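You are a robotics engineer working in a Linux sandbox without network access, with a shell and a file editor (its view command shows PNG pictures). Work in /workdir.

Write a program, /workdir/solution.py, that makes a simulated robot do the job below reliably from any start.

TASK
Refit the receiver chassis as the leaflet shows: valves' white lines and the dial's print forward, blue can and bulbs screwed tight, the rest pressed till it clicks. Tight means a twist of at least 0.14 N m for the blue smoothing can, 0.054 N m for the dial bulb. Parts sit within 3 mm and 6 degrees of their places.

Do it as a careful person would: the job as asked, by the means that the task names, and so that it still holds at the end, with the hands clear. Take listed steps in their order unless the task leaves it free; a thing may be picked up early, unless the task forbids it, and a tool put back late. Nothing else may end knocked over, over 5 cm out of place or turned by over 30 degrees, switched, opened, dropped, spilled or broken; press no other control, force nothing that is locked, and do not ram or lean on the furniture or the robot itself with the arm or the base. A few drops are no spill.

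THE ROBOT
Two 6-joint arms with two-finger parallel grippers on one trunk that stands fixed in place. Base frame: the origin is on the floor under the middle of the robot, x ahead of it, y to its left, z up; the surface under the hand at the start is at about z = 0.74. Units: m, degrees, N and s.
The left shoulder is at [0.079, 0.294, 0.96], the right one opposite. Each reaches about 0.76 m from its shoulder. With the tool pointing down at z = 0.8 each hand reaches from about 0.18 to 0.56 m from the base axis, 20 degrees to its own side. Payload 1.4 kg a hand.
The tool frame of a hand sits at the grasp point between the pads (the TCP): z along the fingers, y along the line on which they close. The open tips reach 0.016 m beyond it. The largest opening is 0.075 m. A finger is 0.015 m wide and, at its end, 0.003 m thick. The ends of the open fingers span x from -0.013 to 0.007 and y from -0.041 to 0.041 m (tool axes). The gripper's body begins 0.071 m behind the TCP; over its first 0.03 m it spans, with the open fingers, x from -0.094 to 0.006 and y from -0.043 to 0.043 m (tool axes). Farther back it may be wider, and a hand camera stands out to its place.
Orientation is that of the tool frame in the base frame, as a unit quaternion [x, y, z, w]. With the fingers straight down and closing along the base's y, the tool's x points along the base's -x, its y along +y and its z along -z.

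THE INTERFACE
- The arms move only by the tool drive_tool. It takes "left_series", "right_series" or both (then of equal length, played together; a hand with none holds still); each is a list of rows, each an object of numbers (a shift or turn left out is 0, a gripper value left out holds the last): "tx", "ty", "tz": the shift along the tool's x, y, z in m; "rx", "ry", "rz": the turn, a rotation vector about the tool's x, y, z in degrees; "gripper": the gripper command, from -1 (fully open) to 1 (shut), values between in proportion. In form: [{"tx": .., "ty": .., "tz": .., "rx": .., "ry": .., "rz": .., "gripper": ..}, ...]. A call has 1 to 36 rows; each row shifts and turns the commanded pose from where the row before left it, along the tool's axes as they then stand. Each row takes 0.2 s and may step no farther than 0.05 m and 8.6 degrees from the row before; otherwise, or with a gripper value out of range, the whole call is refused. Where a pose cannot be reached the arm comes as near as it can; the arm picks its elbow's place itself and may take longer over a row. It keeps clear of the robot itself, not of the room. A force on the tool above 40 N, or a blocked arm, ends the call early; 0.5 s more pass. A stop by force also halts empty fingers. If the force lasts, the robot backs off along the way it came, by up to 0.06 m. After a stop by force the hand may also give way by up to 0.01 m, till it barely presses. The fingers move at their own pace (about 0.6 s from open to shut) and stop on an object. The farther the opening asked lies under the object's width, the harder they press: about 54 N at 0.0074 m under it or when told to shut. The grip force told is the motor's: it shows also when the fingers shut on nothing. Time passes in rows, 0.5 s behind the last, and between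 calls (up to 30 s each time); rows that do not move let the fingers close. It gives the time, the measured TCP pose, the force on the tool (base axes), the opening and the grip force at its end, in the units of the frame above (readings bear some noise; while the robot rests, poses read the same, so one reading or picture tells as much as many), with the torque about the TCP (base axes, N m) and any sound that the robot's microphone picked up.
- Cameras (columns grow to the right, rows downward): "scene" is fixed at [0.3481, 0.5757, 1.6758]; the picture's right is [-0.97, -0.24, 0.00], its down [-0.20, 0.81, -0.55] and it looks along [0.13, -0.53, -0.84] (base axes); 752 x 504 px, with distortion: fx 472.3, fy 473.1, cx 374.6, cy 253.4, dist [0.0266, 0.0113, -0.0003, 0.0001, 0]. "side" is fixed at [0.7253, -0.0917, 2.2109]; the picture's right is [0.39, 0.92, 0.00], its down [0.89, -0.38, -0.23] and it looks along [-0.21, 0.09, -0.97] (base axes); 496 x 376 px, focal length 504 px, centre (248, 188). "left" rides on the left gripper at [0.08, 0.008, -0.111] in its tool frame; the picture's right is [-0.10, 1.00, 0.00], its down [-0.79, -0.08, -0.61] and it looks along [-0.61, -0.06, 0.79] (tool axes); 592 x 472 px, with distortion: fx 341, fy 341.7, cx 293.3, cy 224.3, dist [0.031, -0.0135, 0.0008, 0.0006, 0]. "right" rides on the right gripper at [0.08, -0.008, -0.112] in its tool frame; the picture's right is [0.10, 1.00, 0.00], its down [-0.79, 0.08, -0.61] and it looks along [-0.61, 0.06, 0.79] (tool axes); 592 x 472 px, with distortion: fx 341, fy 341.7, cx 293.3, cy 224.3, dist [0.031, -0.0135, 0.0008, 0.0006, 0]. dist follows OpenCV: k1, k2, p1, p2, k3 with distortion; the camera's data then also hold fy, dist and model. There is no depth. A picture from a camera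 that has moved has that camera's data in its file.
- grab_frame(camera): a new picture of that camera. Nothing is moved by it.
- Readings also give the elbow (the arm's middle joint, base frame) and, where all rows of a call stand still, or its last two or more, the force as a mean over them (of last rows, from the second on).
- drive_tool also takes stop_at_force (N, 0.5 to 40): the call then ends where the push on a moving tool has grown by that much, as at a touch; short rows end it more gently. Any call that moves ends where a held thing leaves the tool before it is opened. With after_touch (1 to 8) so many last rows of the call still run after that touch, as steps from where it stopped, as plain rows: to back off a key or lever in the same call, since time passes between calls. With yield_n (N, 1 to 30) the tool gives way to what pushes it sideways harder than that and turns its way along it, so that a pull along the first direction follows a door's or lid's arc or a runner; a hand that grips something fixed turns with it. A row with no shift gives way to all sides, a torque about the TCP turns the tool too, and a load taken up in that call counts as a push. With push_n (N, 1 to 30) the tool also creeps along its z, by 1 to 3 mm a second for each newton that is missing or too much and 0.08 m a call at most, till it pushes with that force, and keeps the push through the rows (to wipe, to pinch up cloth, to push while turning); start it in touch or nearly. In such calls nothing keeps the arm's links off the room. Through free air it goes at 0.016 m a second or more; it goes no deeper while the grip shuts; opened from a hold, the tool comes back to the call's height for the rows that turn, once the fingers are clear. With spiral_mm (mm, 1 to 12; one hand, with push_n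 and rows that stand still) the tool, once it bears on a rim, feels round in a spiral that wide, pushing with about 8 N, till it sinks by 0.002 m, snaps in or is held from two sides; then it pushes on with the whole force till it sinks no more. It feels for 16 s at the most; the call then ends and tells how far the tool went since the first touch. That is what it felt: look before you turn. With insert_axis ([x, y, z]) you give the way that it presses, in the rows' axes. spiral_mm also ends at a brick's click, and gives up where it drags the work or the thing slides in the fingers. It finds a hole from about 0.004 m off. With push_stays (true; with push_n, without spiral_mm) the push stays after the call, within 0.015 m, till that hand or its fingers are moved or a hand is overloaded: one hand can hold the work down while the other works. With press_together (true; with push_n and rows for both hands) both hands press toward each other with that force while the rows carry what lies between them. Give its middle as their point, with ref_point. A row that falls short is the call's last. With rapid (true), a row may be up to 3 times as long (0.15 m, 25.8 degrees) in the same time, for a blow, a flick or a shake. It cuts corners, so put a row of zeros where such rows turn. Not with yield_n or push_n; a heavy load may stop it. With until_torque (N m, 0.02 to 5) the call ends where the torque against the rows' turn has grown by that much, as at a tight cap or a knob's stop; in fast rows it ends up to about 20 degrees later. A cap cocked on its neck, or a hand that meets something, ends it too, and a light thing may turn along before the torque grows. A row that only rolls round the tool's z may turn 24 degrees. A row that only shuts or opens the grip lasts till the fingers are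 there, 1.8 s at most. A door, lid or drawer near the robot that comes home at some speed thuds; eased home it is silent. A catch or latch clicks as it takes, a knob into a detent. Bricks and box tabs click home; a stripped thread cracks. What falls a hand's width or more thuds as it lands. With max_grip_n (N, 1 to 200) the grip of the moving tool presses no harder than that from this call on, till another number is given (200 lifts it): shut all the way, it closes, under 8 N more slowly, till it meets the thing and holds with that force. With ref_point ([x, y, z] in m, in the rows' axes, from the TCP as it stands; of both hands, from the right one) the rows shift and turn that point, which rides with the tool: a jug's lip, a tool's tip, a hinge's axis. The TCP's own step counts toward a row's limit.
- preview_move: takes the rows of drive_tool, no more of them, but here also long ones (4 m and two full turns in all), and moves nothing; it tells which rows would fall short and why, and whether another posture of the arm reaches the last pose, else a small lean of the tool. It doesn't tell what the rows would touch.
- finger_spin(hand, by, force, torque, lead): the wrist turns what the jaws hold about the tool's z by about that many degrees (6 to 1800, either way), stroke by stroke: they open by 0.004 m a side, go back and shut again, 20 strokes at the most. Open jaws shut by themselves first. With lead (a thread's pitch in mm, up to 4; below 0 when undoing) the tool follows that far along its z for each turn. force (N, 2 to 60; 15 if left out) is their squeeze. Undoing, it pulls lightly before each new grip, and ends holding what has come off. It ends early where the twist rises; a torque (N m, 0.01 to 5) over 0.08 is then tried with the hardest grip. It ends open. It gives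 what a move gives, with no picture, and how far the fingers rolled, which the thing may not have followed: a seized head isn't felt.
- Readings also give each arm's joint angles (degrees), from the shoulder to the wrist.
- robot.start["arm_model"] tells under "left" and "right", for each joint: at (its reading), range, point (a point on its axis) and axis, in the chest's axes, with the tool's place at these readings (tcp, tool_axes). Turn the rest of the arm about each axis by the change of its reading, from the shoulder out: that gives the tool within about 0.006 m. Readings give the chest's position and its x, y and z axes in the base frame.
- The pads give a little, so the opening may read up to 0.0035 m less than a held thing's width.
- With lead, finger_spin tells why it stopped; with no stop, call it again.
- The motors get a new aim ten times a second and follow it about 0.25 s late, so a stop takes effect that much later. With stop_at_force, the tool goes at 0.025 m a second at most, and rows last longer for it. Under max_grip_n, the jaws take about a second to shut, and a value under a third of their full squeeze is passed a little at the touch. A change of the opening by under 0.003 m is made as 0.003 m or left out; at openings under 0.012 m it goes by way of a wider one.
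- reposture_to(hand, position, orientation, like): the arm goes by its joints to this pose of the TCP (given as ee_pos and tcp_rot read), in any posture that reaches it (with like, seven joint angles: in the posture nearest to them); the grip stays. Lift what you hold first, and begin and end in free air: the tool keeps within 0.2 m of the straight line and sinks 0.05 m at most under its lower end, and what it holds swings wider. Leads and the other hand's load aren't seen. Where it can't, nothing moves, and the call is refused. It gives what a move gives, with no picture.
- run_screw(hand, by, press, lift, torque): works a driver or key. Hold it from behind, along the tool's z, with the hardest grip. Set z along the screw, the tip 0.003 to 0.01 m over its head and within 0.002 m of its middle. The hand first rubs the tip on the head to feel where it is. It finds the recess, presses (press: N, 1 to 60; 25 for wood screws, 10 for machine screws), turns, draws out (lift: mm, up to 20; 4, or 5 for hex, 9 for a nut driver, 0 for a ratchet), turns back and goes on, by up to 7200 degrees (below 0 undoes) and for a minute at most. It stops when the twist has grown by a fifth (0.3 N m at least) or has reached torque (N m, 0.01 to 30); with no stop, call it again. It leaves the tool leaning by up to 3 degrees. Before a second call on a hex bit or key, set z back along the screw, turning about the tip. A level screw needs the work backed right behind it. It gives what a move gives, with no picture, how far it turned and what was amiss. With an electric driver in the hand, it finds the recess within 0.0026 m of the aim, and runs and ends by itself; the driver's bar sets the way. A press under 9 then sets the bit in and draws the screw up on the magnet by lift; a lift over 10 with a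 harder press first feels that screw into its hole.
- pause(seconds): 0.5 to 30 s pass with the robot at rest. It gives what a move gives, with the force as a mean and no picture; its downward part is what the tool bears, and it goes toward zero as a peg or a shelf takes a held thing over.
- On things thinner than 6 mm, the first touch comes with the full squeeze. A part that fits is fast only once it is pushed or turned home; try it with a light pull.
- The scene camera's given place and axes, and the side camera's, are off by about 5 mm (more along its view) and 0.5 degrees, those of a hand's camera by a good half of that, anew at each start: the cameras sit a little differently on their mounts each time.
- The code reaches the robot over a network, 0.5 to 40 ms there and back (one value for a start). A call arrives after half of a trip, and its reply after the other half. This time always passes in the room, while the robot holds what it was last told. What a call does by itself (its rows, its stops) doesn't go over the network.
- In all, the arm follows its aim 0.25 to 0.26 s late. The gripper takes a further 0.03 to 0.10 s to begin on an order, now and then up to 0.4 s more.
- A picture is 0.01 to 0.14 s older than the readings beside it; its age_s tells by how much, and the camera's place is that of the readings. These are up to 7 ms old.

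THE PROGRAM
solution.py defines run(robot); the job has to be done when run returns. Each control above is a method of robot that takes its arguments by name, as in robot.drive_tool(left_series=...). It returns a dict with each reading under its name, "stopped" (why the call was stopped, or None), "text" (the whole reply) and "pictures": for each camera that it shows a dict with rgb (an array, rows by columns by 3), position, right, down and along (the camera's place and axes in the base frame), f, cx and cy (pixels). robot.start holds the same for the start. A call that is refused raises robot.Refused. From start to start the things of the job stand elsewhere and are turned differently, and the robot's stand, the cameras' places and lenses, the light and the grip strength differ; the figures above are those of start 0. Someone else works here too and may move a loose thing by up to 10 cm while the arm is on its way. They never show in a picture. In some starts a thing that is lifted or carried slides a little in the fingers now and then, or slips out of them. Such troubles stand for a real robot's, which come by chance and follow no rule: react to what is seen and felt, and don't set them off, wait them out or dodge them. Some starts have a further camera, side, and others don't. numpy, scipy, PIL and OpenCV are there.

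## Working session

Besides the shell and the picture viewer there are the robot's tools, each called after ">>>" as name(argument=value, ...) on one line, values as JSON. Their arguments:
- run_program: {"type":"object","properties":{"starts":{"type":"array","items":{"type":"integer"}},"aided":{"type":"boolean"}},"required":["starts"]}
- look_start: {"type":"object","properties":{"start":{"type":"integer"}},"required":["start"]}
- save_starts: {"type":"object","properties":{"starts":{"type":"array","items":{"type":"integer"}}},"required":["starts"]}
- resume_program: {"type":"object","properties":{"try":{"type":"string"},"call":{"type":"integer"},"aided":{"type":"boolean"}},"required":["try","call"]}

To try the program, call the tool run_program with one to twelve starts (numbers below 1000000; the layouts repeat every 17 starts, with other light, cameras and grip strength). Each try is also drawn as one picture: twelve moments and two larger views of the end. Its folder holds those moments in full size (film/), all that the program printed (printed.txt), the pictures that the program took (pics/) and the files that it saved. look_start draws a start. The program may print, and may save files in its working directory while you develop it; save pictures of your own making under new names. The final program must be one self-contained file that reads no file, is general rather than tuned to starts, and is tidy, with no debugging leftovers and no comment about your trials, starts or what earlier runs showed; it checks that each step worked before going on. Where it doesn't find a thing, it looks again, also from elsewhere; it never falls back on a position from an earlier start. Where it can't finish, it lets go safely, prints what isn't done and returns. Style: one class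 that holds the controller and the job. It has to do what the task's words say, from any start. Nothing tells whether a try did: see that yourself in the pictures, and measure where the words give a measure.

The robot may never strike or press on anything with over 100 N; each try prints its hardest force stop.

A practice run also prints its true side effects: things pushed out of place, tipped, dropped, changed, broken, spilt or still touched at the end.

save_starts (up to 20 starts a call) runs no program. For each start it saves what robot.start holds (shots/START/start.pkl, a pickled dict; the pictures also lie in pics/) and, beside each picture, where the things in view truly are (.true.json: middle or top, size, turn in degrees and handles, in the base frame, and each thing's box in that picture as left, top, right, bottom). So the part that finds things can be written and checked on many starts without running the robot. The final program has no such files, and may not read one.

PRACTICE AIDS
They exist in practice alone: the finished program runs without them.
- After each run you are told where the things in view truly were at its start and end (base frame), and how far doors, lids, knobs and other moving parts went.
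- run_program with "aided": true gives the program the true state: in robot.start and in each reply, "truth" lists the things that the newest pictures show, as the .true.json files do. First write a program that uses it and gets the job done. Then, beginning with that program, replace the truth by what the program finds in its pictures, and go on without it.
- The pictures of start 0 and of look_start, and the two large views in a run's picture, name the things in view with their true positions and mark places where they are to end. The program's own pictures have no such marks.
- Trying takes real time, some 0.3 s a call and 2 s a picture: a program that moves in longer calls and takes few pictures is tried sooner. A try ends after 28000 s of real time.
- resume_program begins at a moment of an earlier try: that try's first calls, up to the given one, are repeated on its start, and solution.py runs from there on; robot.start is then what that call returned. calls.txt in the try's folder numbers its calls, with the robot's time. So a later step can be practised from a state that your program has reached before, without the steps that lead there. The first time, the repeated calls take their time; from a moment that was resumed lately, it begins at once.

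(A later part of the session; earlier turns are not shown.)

```bash
cd /workdir && ls && wc src/* && cat build.sh && cat src/zz_run.txt
```

```text
__pycache__
arg.txt
ba0.py
ba1.py
build.sh
camposes.pkl
cl.py
core.py
dev.py
ed.py
ev.sh
fr.npy
lg.sh
lib0.py
log.txt
mont.py
my
off0.py
params.pkl
pics
pmodel.py
r22.sh
runs
sec.sh
shots
solution.py
src
src_021
src_025
src_030
st.py
start0
t1.py
t10.py
t11.py
t12.py
t13.py
t14.py
t15.py
t16.py
t17.py
t18.py
t19.py
t2.py
t20.py
t21.py
t22.py
t23.py
t24.py
t25.py
t26.py
t3.py
t4.py
t5.py
t6.py
t7.py
t8.py
t9.py
tab.py
tq.py
tr.py
v
x1.py
x2.py
x3.py
xdrop.py
xfull.py
zo.py
zoom.py
  531  3240 24032 src/a_geom.py
  236  1864 13290 src/b_models.py
   43   243  2185 src/c0_head.py
  153   946  8270 src/c_track.py
  132   797  6915 src/d_move.py
  100   587  5108 src/e_look.py
  146   906  8087 src/f_find.py
   99   748  6160 src/g_plan.py
  213  1268 11703 src/h_work.py
   88   407  4077 src/j_job.py
    4     3    48 src/zz_run.txt
 1745 11009 89875 total
#!/bin/bash
# build.sh [extra files appended]
cd /workdir; cat src/a_geom.py src/b_models.py src/c0_head.py src/c_track.py src/d_move.py $(ls src/[e-z]_*.py 2>/dev/null) > core.py; cat core.py "$@" > solution.py; python -m py_compile solution.py


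def run(robot):
    ChassisRefit(robot).run()
```

```bash
cd /workdir && cat src/a_geom.py
```

```text
import itertools
from collections import Counter
from contextlib import suppress
from functools import partial
from types import SimpleNamespace as Data

import cv2
import numpy as np
from scipy.spatial import ConvexHull
from scipy.spatial.distance import cdist
from scipy.spatial.transform import Rotation

MM = 0.001
DEG = np.pi / 180
UP = np.array([0.0, 0.0, 1.0])
HANDS = ("left", "right")


# ---------------------------------------------------------------- rigid frames

def rot(vector):
    return cv2.Rodrigues(np.asarray(vector, float))[0]


def rotvec(matrix):
    return Rotation.from_matrix(matrix).as_rotvec()


def frame(rotation=None, origin=(0, 0, 0)):
    out = np.eye(4)
    if rotation is not None:
        out[:3, :3] = rotation
    out[:3, 3] = origin
    return out


def level(origin, yaw=0.0):
    """An upright frame, turned by yaw degrees."""
    return frame(rot(UP * yaw * DEG), origin)


def inv(pose):
    return frame(pose[:3, :3].T, -pose[:3, :3].T @ pose[:3, 3])


def carry(pose, points):
    return np.asarray(points) @ pose[:3, :3].T + pose[:3, 3]


def nudge(six):
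    """The frame of a shift and a rotation vector."""
    return frame(rot(six[3:]), six[:3])


def as_six(pose):
    return np.r_[pose[:3, 3], rotvec(pose[:3, :3])]


def adjoint(pose):
    """Turns a small nudge of this frame into the same motion in the room's axes."""
    turn = pose[:3, :3]
    return np.block([[turn, np.cross(pose[:3, 3], turn.T).T], [0 * turn, turn]])


def shifted(pose, by):
    return frame(pose[:3, :3], pose[:3, 3] + by)


def apart(first, second):
    """How far two frames are from each other: millimetres and degrees."""
    six = as_six(inv(first) @ second)
    return length(six[:3]) / MM, length(six[3:]) / DEG


def heading_of(vector):
    return np.arctan2(vector[1], vector[0]) / DEG


def yaw_of(pose):
    return heading_of(pose[:, 0])


def tilt_of(pose):
    return np.arccos(np.clip(pose[2, 2], -1, 1)) / DEG


def wrap(degrees):
    return (degrees + 180) % 360 - 180


def length(vectors):
    return np.linalg.norm(vectors, axis=-1)


def lattice(reaches, step):
    """Shifts, step mm apart, out to so many mm along each axis."""
    return np.array(list(itertools.product(*(np.arange(-(r // step), r // step + 1) for r in reaches)))) * step * MM


def unit(vectors):
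    return vectors / (length(vectors)[..., None] + 1e-12)


# ---------------------------------------------------------------- solids
# A shape is a list of solids. Each solid carries points along its edges, one
# row each: place, tangent, the two faces' normals, crease flag, edge length.

def edge_rows(points, tangents, first, second, crease, step):
    columns = [np.broadcast_to(c, points.shape) for c in (points, tangents, first, second)]
    return np.hstack(columns + [np.tile([float(crease), step], (len(points), 1))])


def lathe(colour, profile, at=(0, 0, 0), trust=1.0, shiny=False):
    """An upright turned solid. The profile (mm) runs (radius, height) from the
    bottom up the outside; a third entry changes the colour from there on. A
    shiny solid may look lighter or darker than what lies behind it."""
    at = np.array(at) * MM
    rz = np.array([p[:2] for p in profile], float) * MM
    colours = []
    for point in profile[:-1]:
        colour = point[2] if len(point) > 2 else colour
        colours.append(colour)
    run = np.diff(rz, axis=0)
    normal = unit(run[:, ::-1] * [1, -1])
    rows = []
    for i, (radius, height) in enumerate(rz):
        if radius < 0.5 * MM:
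            continue
        a, b = max(i - 1, 0), min(i, len(run) - 1)
        count = int(2 * np.pi * radius / MM) + 4
        angle = np.arange(count) * 2 * np.pi / count
        out = np.c_[np.cos(angle), np.sin(angle), 0 * angle]
        crease = a == b or normal[a] @ normal[b] < 0.55 or colours[a] != colours[b]
        rows.append(edge_rows(at + out * radius + UP * height, np.cross(UP, out),
                              out * normal[a, 0] + UP * normal[a, 1],
                              out * normal[b, 0] + UP * normal[b, 1],
                              crease, 2 * np.pi * radius / count))
    middle = (rz[:, 1].min() + rz[:, 1].max()) / 2
    return Data(planes=None, at=at, rz=rz[:-1], run=run, normal=normal, trust=trust, shiny=shiny,
                colours=np.array(colours, float), edges=np.vstack(rows),
                centre=at + UP * middle, reach=length(rz - [0, middle]).max())


def hull(colour, corners, trust=1.0):
    """The convex solid over the corners (mm)."""
    corners = np.array(list(corners), float) * MM
    mesh = ConvexHull(corners)
    rows = []
    for a, neighbours in enumerate(mesh.neighbors):
        for k, b in enumerate(neighbours):
            first, second = mesh.equations[a, :3], mesh.equations[b, :3]
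            if b < a or first @ second > 0.99999:
                continue
            p, q = corners[np.sort(np.delete(mesh.simplices[a], k))]
            count = int(length(q - p) / MM) + 1
            points = p + np.outer((np.arange(count) + 0.5) / count, q - p)
            rows.append(edge_rows(points, unit(q - p), first, second, first @ second < 0.55,
                                  length(q - p) / count))
    centre = (corners.min(0) + corners.max(0)) / 2
    return Data(planes=np.unique(mesh.equations.round(8), axis=0), trust=trust, shiny=False,
                colours=np.array([colour], float), edges=np.vstack(rows),
                centre=centre, reach=length(corners - centre).max())


def block(colour, xs, ys, zs, at=(0, 0, 0), trust=1.0):
    return hull(colour, np.array(list(itertools.product(xs, ys, zs))) + at, trust)


def hit_solid(solid, eye, rays):
    """Where unit rays meet a solid: distance, surface normal and colour."""
    if solid.planes is not None:
        normals = solid.planes[:, :3]
        slope = rays @ normals.T
        t = -(normals @ eye + solid.planes[:, 3]) / np.where(slope == 0, 1e-12, slope)
        entry = np.where(slope < 0, t, -np.inf)
        near, far = entry.max(1), np.where(slope >= 0, t, np.inf).min(1)
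        return (np.where((near < far) & (near > 0), near, np.inf), normals[entry.argmax(1)],
                np.repeat(solid.colours, len(rays), 0))
    o = eye - solid.at
    nr, nz = solid.normal.T
    dx, dy, dz = rays.T[:, :, None]
    rest = (solid.normal * solid.rz).sum(1) - nz * o[2]
    a = nr ** 2 * (dx ** 2 + dy ** 2) - (nz * dz) ** 2 + 1e-15
    b = nr ** 2 * (o[0] * dx + o[1] * dy) + rest * nz * dz
    root = np.sqrt(np.maximum(b * b - a * (nr ** 2 * (o[0] ** 2 + o[1] ** 2) - rest ** 2), 0))
    t = np.stack([(-b - root) / a, (-b + root) / a])
    r = np.hypot(o[0] + t * dx, o[1] + t * dy) - solid.rz[:, 0]
    z = o[2] + t * dz - solid.rz[:, 1]
    along = (r * solid.run[:, 0] + z * solid.run[:, 1]) / (solid.run ** 2).sum(1)
    on = (np.abs(r * nr + z * nz) < 1e-6) & (along >= 0) & (along <= 1) & (t > 0)
    t = np.where(on, t, np.inf).min(0)
    face, t = t.argmin(1), t.min(1)
    out = unit((o + np.minimum(t, 9)[:, None] * rays) * [1, 1, 0])
    return t, out * nr[face, None] + UP * nz[face, None], solid.colours[face]


def cast(scene, rays):
    """Trace unit rays through a scene {name: (shape, pose in the camera)}: for
    each the distance, the shaded colour and the number of the thing met."""
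    depth, owner = np.full(len(rays), np.inf), np.full(len(rays), -1)
    colour = np.tile(np.array(BACKDROP, float), (len(rays), 1))
    for number, (shape, pose) in enumerate(scene.values()):
        eye, local = inv(pose)[:3, 3], rays @ pose[:3, :3]
        for solid in shape:
            to = solid.centre - eye
            near = np.flatnonzero(np.maximum(local @ to, 0) ** 2 > to @ to - solid.reach ** 2)
            if len(near):
                t, normal, paint = hit_solid(solid, eye, local[near])
                front = t < depth[near]
                near = near[front]
                depth[near], owner[near] = t[front], number
                colour[near] = paint[front] * (0.72 + 0.28 * normal[front, 2:])
    return depth, colour, owner


def contour(solid, eye):
    """The creases and silhouette of a solid that face the eye: place, tangent, length."""
    rows = solid.edges
    view = eye - rows[:, :3]
    first, second = (view * rows[:, 6:9]).sum(1) > 0, (view * rows[:, 9:12]).sum(1) > 0
    found = [rows[(first != second) | (first & (rows[:, 12] > 0))][:, [0, 1, 2, 3, 4, 5, 13]]]
    if solid.planes is None:
        o = eye - solid.at
        for (r, z), (dr, dz) in zip(solid.rz, solid.run):
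            cosine = (r + dr / dz * (o[2] - z)) / np.hypot(o[0], o[1]) if dz > 1e-5 else 2
            if abs(cosine) < 1:
                count = int(np.hypot(dr, dz) / MM) + 1
                along = (np.arange(count)[:, None] + 0.5) / count
                for angle in np.arctan2(o[1], o[0]) + np.arccos(cosine) * np.array([-1, 1]):
                    out = np.array([np.cos(angle), np.sin(angle), 0])
                    run = out * dr + UP * dz
                    found.append(np.c_[solid.at + out * r + UP * z + along * run,
                                       np.tile(np.r_[unit(run), length(run) / count], (count, 1))])
    return np.vstack(found)


# ---------------------------------------------------------------- pictures

def make_view(picture, camera):
    """A picture with its lens, its given place and its colour gradients."""
    u, _, v = np.linalg.svd(np.array([picture["right"], picture["down"], picture["along"]]).T)
    return softened(Data(image=np.asarray(picture["rgb"], np.float32), camera=camera + " camera",
                         pose=frame(u @ v, picture["position"]),
                         focal=np.float32([picture["f"], picture.get("fy", picture["f"])]),
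                         centre=np.float32([picture["cx"], picture["cy"]]),
                         dist=np.float32(picture.get("dist", np.zeros(5)))), 0.7)


def softened(view, blur):
    image = cv2.GaussianBlur(view.image, (0, 0), blur)
    slope = [cv2.Sobel(image, cv2.CV_32F, *order, scale=0.125) for order in ((1, 0), (0, 1))]
    size = np.sqrt((slope[0] ** 2 + slope[1] ** 2).sum(2))
    return Data(**{**vars(view), "image": image, "slope": slope, "size": size,
                   "grain": 1.0 + 1.5 * float(np.percentile(size[::3, ::3], 35))})


def painted_out(view, points):
    """The view without the thing that these points (in the camera) outline."""
    mask = np.zeros(view.size.shape, np.uint8)
    cv2.fillConvexPoly(mask, cv2.convexHull(project(view, points).round().astype(np.int32)), 1)
    image = cv2.inpaint(view.image.astype(np.uint8), cv2.dilate(mask, np.ones((5, 5))), 3, cv2.INPAINT_TELEA)
    return softened(Data(**{**vars(view), "image": image.astype(np.float32)}), 0.1)


def project(view, points):
    depth = np.maximum(points[..., 2], 1e-3)
    x, y = np.clip(points[..., 0] / depth, -1.5, 1.5), np.clip(points[..., 1] / depth, -1.5, 1.5)
    k1, k2, p1, p2 = view.dist[:4]
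    r = x * x + y * y
    k = 1 + k1 * r + k2 * r * r
    bent = [x * k + 2 * p1 * x * y + p2 * (r + 2 * x * x), y * k + p1 * (r + 2 * y * y) + 2 * p2 * x * y]
    return np.stack(bent, -1) * view.focal + view.centre


def lens_slope(view, points):
    """How pixels move with their points: (point, 2, 3)."""
    here = project(view, points)
    return np.stack([project(view, points + step) - here for step in np.eye(3) * 1e-5], -1) / 1e-5


def rays_of(view, pixels):
    flat = ((np.asarray(pixels, float) - view.centre) / view.focal).reshape(-1, 1, 2)
    flat = cv2.undistortPoints(flat, np.eye(3), view.dist).reshape(-1, 2)
    return unit(np.c_[flat, np.ones(len(flat))])


def in_picture(view, pixels, margin=3):
    return ((pixels > margin) & (pixels < np.array(view.size.shape[::-1]) - 1 - margin)).all(-1)


def sample(image, pixels):
    return cv2.remap(image, pixels.astype(np.float32), None, cv2.INTER_LINEAR)


def expected_edges(view, scene, name, spacing):
    """The edge points of one thing that the camera should see, about spacing
    pixels apart, with their normals and the change of colour across them."""
    shape, pose = scene[name]
    eye = inv(pose)[:3, 3]
    rows = [contour(solid, eye) for solid in shape]
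    solid = np.repeat(np.arange(len(shape)), [len(r) for r in rows])
    trust, rows = np.array([s.trust for s in shape])[solid], np.vstack(rows)
    points = carry(pose, rows[:, :3])
    pixels = project(view, points)
    run = project(view, carry(pose, rows[:, :3] + rows[:, 3:6] * rows[:, 6:])) - pixels
    walked = np.cumsum(length(run) * trust * (in_picture(view, pixels) & (points[:, 2] > 0.02)))
    keep = np.flatnonzero(np.diff(walked // spacing, prepend=0))
    if not len(keep):
        return None
    pixels, normals = pixels[keep], unit(run[keep, ::-1] * [1, -1])
    sides = rays_of(view, np.r_[pixels - 0.8 * normals, pixels + 0.8 * normals])
    depth, colour, owner = (np.array(np.split(a, 2)) for a in cast(scene, sides))
    own, nearer = owner == list(scene).index(name), 0.985 * length(points[keep]) - depth
    step = colour[1] - colour[0]
    shiny = np.array([s.shiny for s in shape])[solid[keep]] & (owner[0] != owner[1])
    weight = np.clip(length(step) / 70, 0.5 * shiny, 1)
    grazed = own & ~own[::-1] & (len(shape) < 6)
    seen = (nearer < np.where(grazed, 0.025, 0.003)).all(0) & own.any(0) & (weight > 0.17)
    if not seen.any():
        return None
    return Data(points=rows[keep[seen], :3], pixels=pixels[seen], normals=normals[seen],
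                step=unit(step[seen]), weight=weight[seen], open=((owner < 0).any(0) | shiny)[seen])


def edge_response(view, edges, pixels, strict=False):
    """How strongly the picture changes as expected at pixels (edge, trial, 2):
    the plain gradient, and its share of all change there (at most 1)."""
    across = sum(sample(view.slope[k], pixels) * edges.normals[:, None, k, None] for k in (0, 1))
    plain = (across * edges.step[:, None]).sum(2)
    if not strict:
        plain = np.where(edges.open[:, None], length(across), plain)
    return plain, plain / (sample(view.size, pixels) + view.grain)


def match_edges(view, edges, pixels, reach):
    """Seek each edge along its normal: the offset in pixels and how sure it is."""
    offsets = np.arange(-reach - 0.5, reach + 0.6, 0.5)
    plain, share = edge_response(view, edges, pixels[:, None] + offsets[:, None] * edges.normals[:, None])
    before, here, after = plain[:, :-2], plain[:, 1:-1], plain[:, 2:]
    sure = np.where((here >= before) & (here > after) & (share[:, 1:-1] > 0.3), share[:, 1:-1], 0)
    best = (sure * np.exp(-0.5 * (offsets[1:-1] / reach) ** 2)).argmax(1)
    row = np.arange(len(best))
    low, high = plain[row, np.maximum(best - 1, 0)], plain[row, np.minimum(best + 3, len(offsets) - 1)]
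    fine = np.clip(0.5 * (high - low) / np.maximum(2 * here[row, best] - low - high, 1e-6), -0.5, 0.5)
    return offsets[best + 1] + fine, sure[row, best]


def tone(colours):
    """Two hues and a lightness, each in steps that shade and gloss hardly account for."""
    red, green, blue = np.moveaxis(np.log(colours + 20), -1, 0)
    return np.stack([(red - green) / 0.13, (blue - green) / 0.16, (red + green + blue) / 1.5], -1).astype(np.float32)


def studied(view, scene, camera):
    """The view with, for each pixel, its tone, how odd that is for the known scene, and the scene's depth."""
    rays = rays_of(view, np.argwhere(view.size >= 0)[:, ::-1])
    depth, colour, owner = cast(scene, rays)
    off = tone(view.image).reshape(-1, 3) - tone(colour)
    tint, kinds = np.median(off, 0), owner + 100 * (unit(colour) @ [1, 30, 900]).round()
    for kind in np.unique(kinds):
        off[kinds == kind] -= np.median(off[kinds == kind], 0)
    depth = np.minimum(depth, 9)
    behind, _, above = carry(inv(scene["leaflet"][1]), rays * depth[:, None]).T
    pictured = (behind > -0.03) & (np.abs(above) < 10)  # the leaflet shows parts, too
    odd, depth = np.float32([np.where(pictured, 0.5, length(off)), depth]).reshape(2, *view.size.shape)
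    return Data(**vars(view), tones=np.dstack([tone(view.image) - tint, odd]), depth=depth, back=inv(camera))


def likeness(view, shape, pose, shifts):
    """How well a studied view shows a thing that is not in the known scene, at each shift of this pose."""
    scene, size = {"thing": (shape, view.back @ pose)}, length(np.ptp(outline_points(shape, 9), axis=0))
    middle = carry(view.back @ pose, middle_of(shape))

    def shown(points):
        points = np.float32(points)[:, None] + np.float32(shifts @ view.back[:3, :3].T)
        pixels = project(view, points)
        return pixels, sample(view.depth, pixels) > length(points) - 0.012

    rays = unit(middle + size * lattice((500, 500, 0), 40))
    depth, colour, owner = cast({"thing": ([solid for solid in shape if solid.trust], view.back @ pose)}, rays)
    edges = expected_edges(view, scene, "thing", size * view.focal[0] / length(middle) / 28)
    if edges is None:
        return np.zeros(len(shifts))
    pixels, visible = shown(rays[owner == 0] * depth[owner == 0, None])
    tones, wanted = sample(view.tones, pixels), np.float32(tone(colour[owner == 0]) * (0.7, 0.7, 1) + (0, 0, 0.3))
    alike = np.exp(-((tones[..., :3] - wanted[:, None]) ** 2).sum(2) / 5) * np.minimum(tones[..., 3] / 1.6, 1)
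    inside = ((alike - 0.35) * visible).sum(0)
    pixels, visible = shown(carry(view.back @ pose, edges.points))
    return inside / 200 + edges.weight @ ((edge_response(view, edges, pixels)[1] - 0.45) * visible) / 70


# ---------------------------------------------------------------- arms

# An arm's errors: six joint offsets, four sags (per N m), and the misalignment of its foot.
ARM_ERRORS = np.r_[np.zeros(6), np.array([0.04, 0.12, 0.3, 1.2]) * DEG, np.zeros(6)]
ARM_SPREAD = np.r_[np.array([0.7, 0.7, 1, 1.5, 1.8, 2, 0.05, 0.1, 0.3, 0.7]) * DEG, [2.5 * MM] * 3, [0.7 * DEG] * 3]
PLAY = np.array([1.5, 1.5, 1.5, 0.3, 0.3, 0.3])
STIFFNESS = np.array([80, 80, 80, 10, 10, 10]) * DEG
STRETCHED = 20  # the least angle asked of an elbow
WIGGLE = np.array([0.6, 0.9, -0.9, 1.2, 1.2, 1.2])


def make_arm(model, chest):
    real = [0, 1, 3, 4, 5, 6]
    u, _, v = np.linalg.svd(np.array(model["tool_axes"]).T)
    return Data(real=real, at=np.array(model["at"])[real], range=np.array(model["range"])[real],
                points=carry(chest, np.array(model["point"])[real]),
                axes=unit(np.array(model["axis"])[real]) @ chest[:3, :3].T,
                tool=chest @ frame(u @ v, model["tcp"]))


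def chain(arm, joints):
    """The tool's pose, and each joint's axis and a point on it."""
    pose, axes, points = np.eye(4), [], []
    for axis, point, angle in zip(arm.axes, arm.points, (joints - arm.at) * DEG):
        axes.append(pose[:3, :3] @ axis)
        points.append(carry(pose, point))
        turn = rot(axis * angle)
        pose = pose @ frame(turn, point - turn @ point)
    return pose @ arm.tool, np.array(axes), np.array(points)


def joint_terms(arm, joints):
    """Each joint's error is a fixed offset plus a sag under the weight beyond it."""
    tool, axes, points = chain(arm, joints)
    places = np.vstack([points[1:], carry(tool, (-0.044, 0, -0.09))])
    weights = 9.81 * np.triu(np.tile([0, 1.2, 0.9, 0.4, 0.4, 0.6], (6, 1)))
    lever = weights @ places - weights.sum(1)[:, None] * points
    load = lever[:, 0] * axes[:, 1] - lever[:, 1] * axes[:, 0]
    return np.hstack([np.eye(6), np.diag(load)[:, 1:5]])


def solve_arm(arm, pose):
    """The joint angles for a tool pose, and the degrees to spare (below 0: out of reach)."""
    wrist = carry(pose, (-0.044, 0, -0.1663))
    out = wrist - arm.points[0]
    swing = np.arctan2(out[1], out[0])
    local = rot(-swing * UP) @ pose[:3, :3]
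    lean, pitch = np.arcsin(np.clip(local[1, 2], -1, 1)), np.arctan2(local[0, 2], local[2, 2]) % (2 * np.pi)
    roll = yaw_of((rot((0, pitch, 0)) @ rot((-lean, 0, 0))).T @ local)
    far = np.hypot(out[0], out[1]) - 0.02 - 0.074 * np.sin(pitch)
    high = wrist[2] - arm.points[1, 2] - 0.074 * np.cos(pitch)
    upper, fore = length(np.diff(arm.points[1:4], axis=0))
    cosine = (far ** 2 + high ** 2 - upper ** 2 - fore ** 2) / (2 * upper * fore)
    bend = np.arccos(np.clip(cosine, -1, 1))
    shoulder = (np.arctan2(far, high) - np.arctan2(fore * np.sin(bend), upper + fore * np.cos(bend))) / DEG
    elbow, side = bend / DEG + 13.76, -np.sign(arm.axes[0, 2])
    joints = np.array([-side * swing / DEG, shoulder, elbow, pitch / DEG - shoulder - elbow,
                       90 + side * lean / DEG, -side * roll])
    stretch = (upper + fore - np.hypot(far, high)) / MM
    return joints, min((joints - arm.range[:, 0]).min(), (arm.range[:, 1] - joints).min(), stretch / 2)


def limb(arm, pose):
    """Points along the arm from the elbow to the tool."""
    points = np.vstack([chain(arm, solve_arm(arm, pose)[0])[2][2:], pose[:3, 3]])
    return np.linspace(points[:-1], points[1:], 6).reshape(-1, 3)


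def bent(arm, aim, by=0):
    """The pose that results when the joints are turned on from this one, within their ranges."""
    joints = np.clip(solve_arm(arm, aim)[0] + by, arm.range[:, 0] + 0.3, arm.range[:, 1] - 0.3)
    joints[2] = max(joints[2], STRETCHED)
    return chain(arm, joints)[0]


def shaken(arm, aims):
    """These poses with a wiggle of the joints that fades at the end: it lets their friction go."""
    sizes = [0.4] * (len(aims) - 1) + [1, 0.8, 0.6, 0.45, 0.3, 0.15, 0]
    return [bent(arm, aims[min(k, len(aims) - 1)], WIGGLE * size * (-1) ** (len(aims) - 1 - k))
            for k, size in enumerate(sizes)]


def loaded(arm, aim, force, point, torque=(0, 0, 0)):
    """The aim that makes the soft joints, held at a pose, bear on a point with this force and torque."""
    _, axes, points = chain(arm, solve_arm(arm, aim)[0])
    return bent(arm, aim, (np.cross(axes, point - points) @ force + axes @ torque) / STIFFNESS)


def leaning(yaw, lean):
    """The tool's orientation with level jaws, leaning from straight down toward the heading yaw."""
    return rot(yaw * DEG * UP) @ rot((0, -lean * DEG, 0)) @ np.diag([-1.0, 1.0, -1.0])


def reading(reply, hand):
    return frame(Rotation.from_quat(reply[hand + "_tcp_rot"]).as_matrix(), reply[hand + "_ee_pos"])


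def other_than(hand):
    return HANDS[hand == HANDS[0]]


def fingers_of(hand):
    return [hand + " first finger", hand + " second finger"]


def straight(start, end, step, turn=7):
    """Poses on the straight way, at most step metres and turn degrees apart."""
    shift, spin = end[:3, 3] - start[:3, 3], rotvec(end[:3, :3] @ start[:3, :3].T)
    count = int(max(length(shift) / step, length(spin) / DEG / turn)) + 1
    return [frame(rot(spin * u) @ start[:3, :3], start[:3, 3] + shift * u)
            for u in np.arange(1, count + 1) / count]


def swung(arm, start, end, step, turn=7):
    """Poses on the way that turns all joints evenly."""
    first, last = solve_arm(arm, start)[0], solve_arm(arm, end)[0]
    way = [start] + [chain(arm, joints)[0] for joints in np.linspace(first, last, 120)[1:-1]] + [end]
    poses = [start]
    for here, beyond in zip(way, way[1:]):
        six = as_six(inv(poses[-1]) @ beyond)
        if length(six[:3]) > step or length(six[3:]) > turn * DEG:
            poses += straight(poses[-1], here, step, turn)
    return poses[1:] + straight(poses[-1], end, step, turn)


def eased(arm, pose, point, spare):
    """The pose, leaning out or in about a point as far as it takes to have that much reach to spare."""
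    axis, best = unit(np.cross(pose[:3, 3] - arm.points[0], UP)), (-np.inf, pose)
    for lean in sorted(np.arange(-45, 45, 0.5), key=abs):
        leant = frame(rot(axis * lean * DEG), point) @ shifted(pose, -point)
        best = max(best, (solve_arm(arm, leant)[1], leant), key=lambda tried: tried[0])
        if best[0] >= spare:
            break
    return best[1]


def raised(arm, pose, height):
    """The pose lifted to a height, leaning as the reach there demands."""
    lifted = shifted(pose, UP * (height - pose[2, 3]))
    return eased(arm, lifted, lifted[:3, 3], 3)
```

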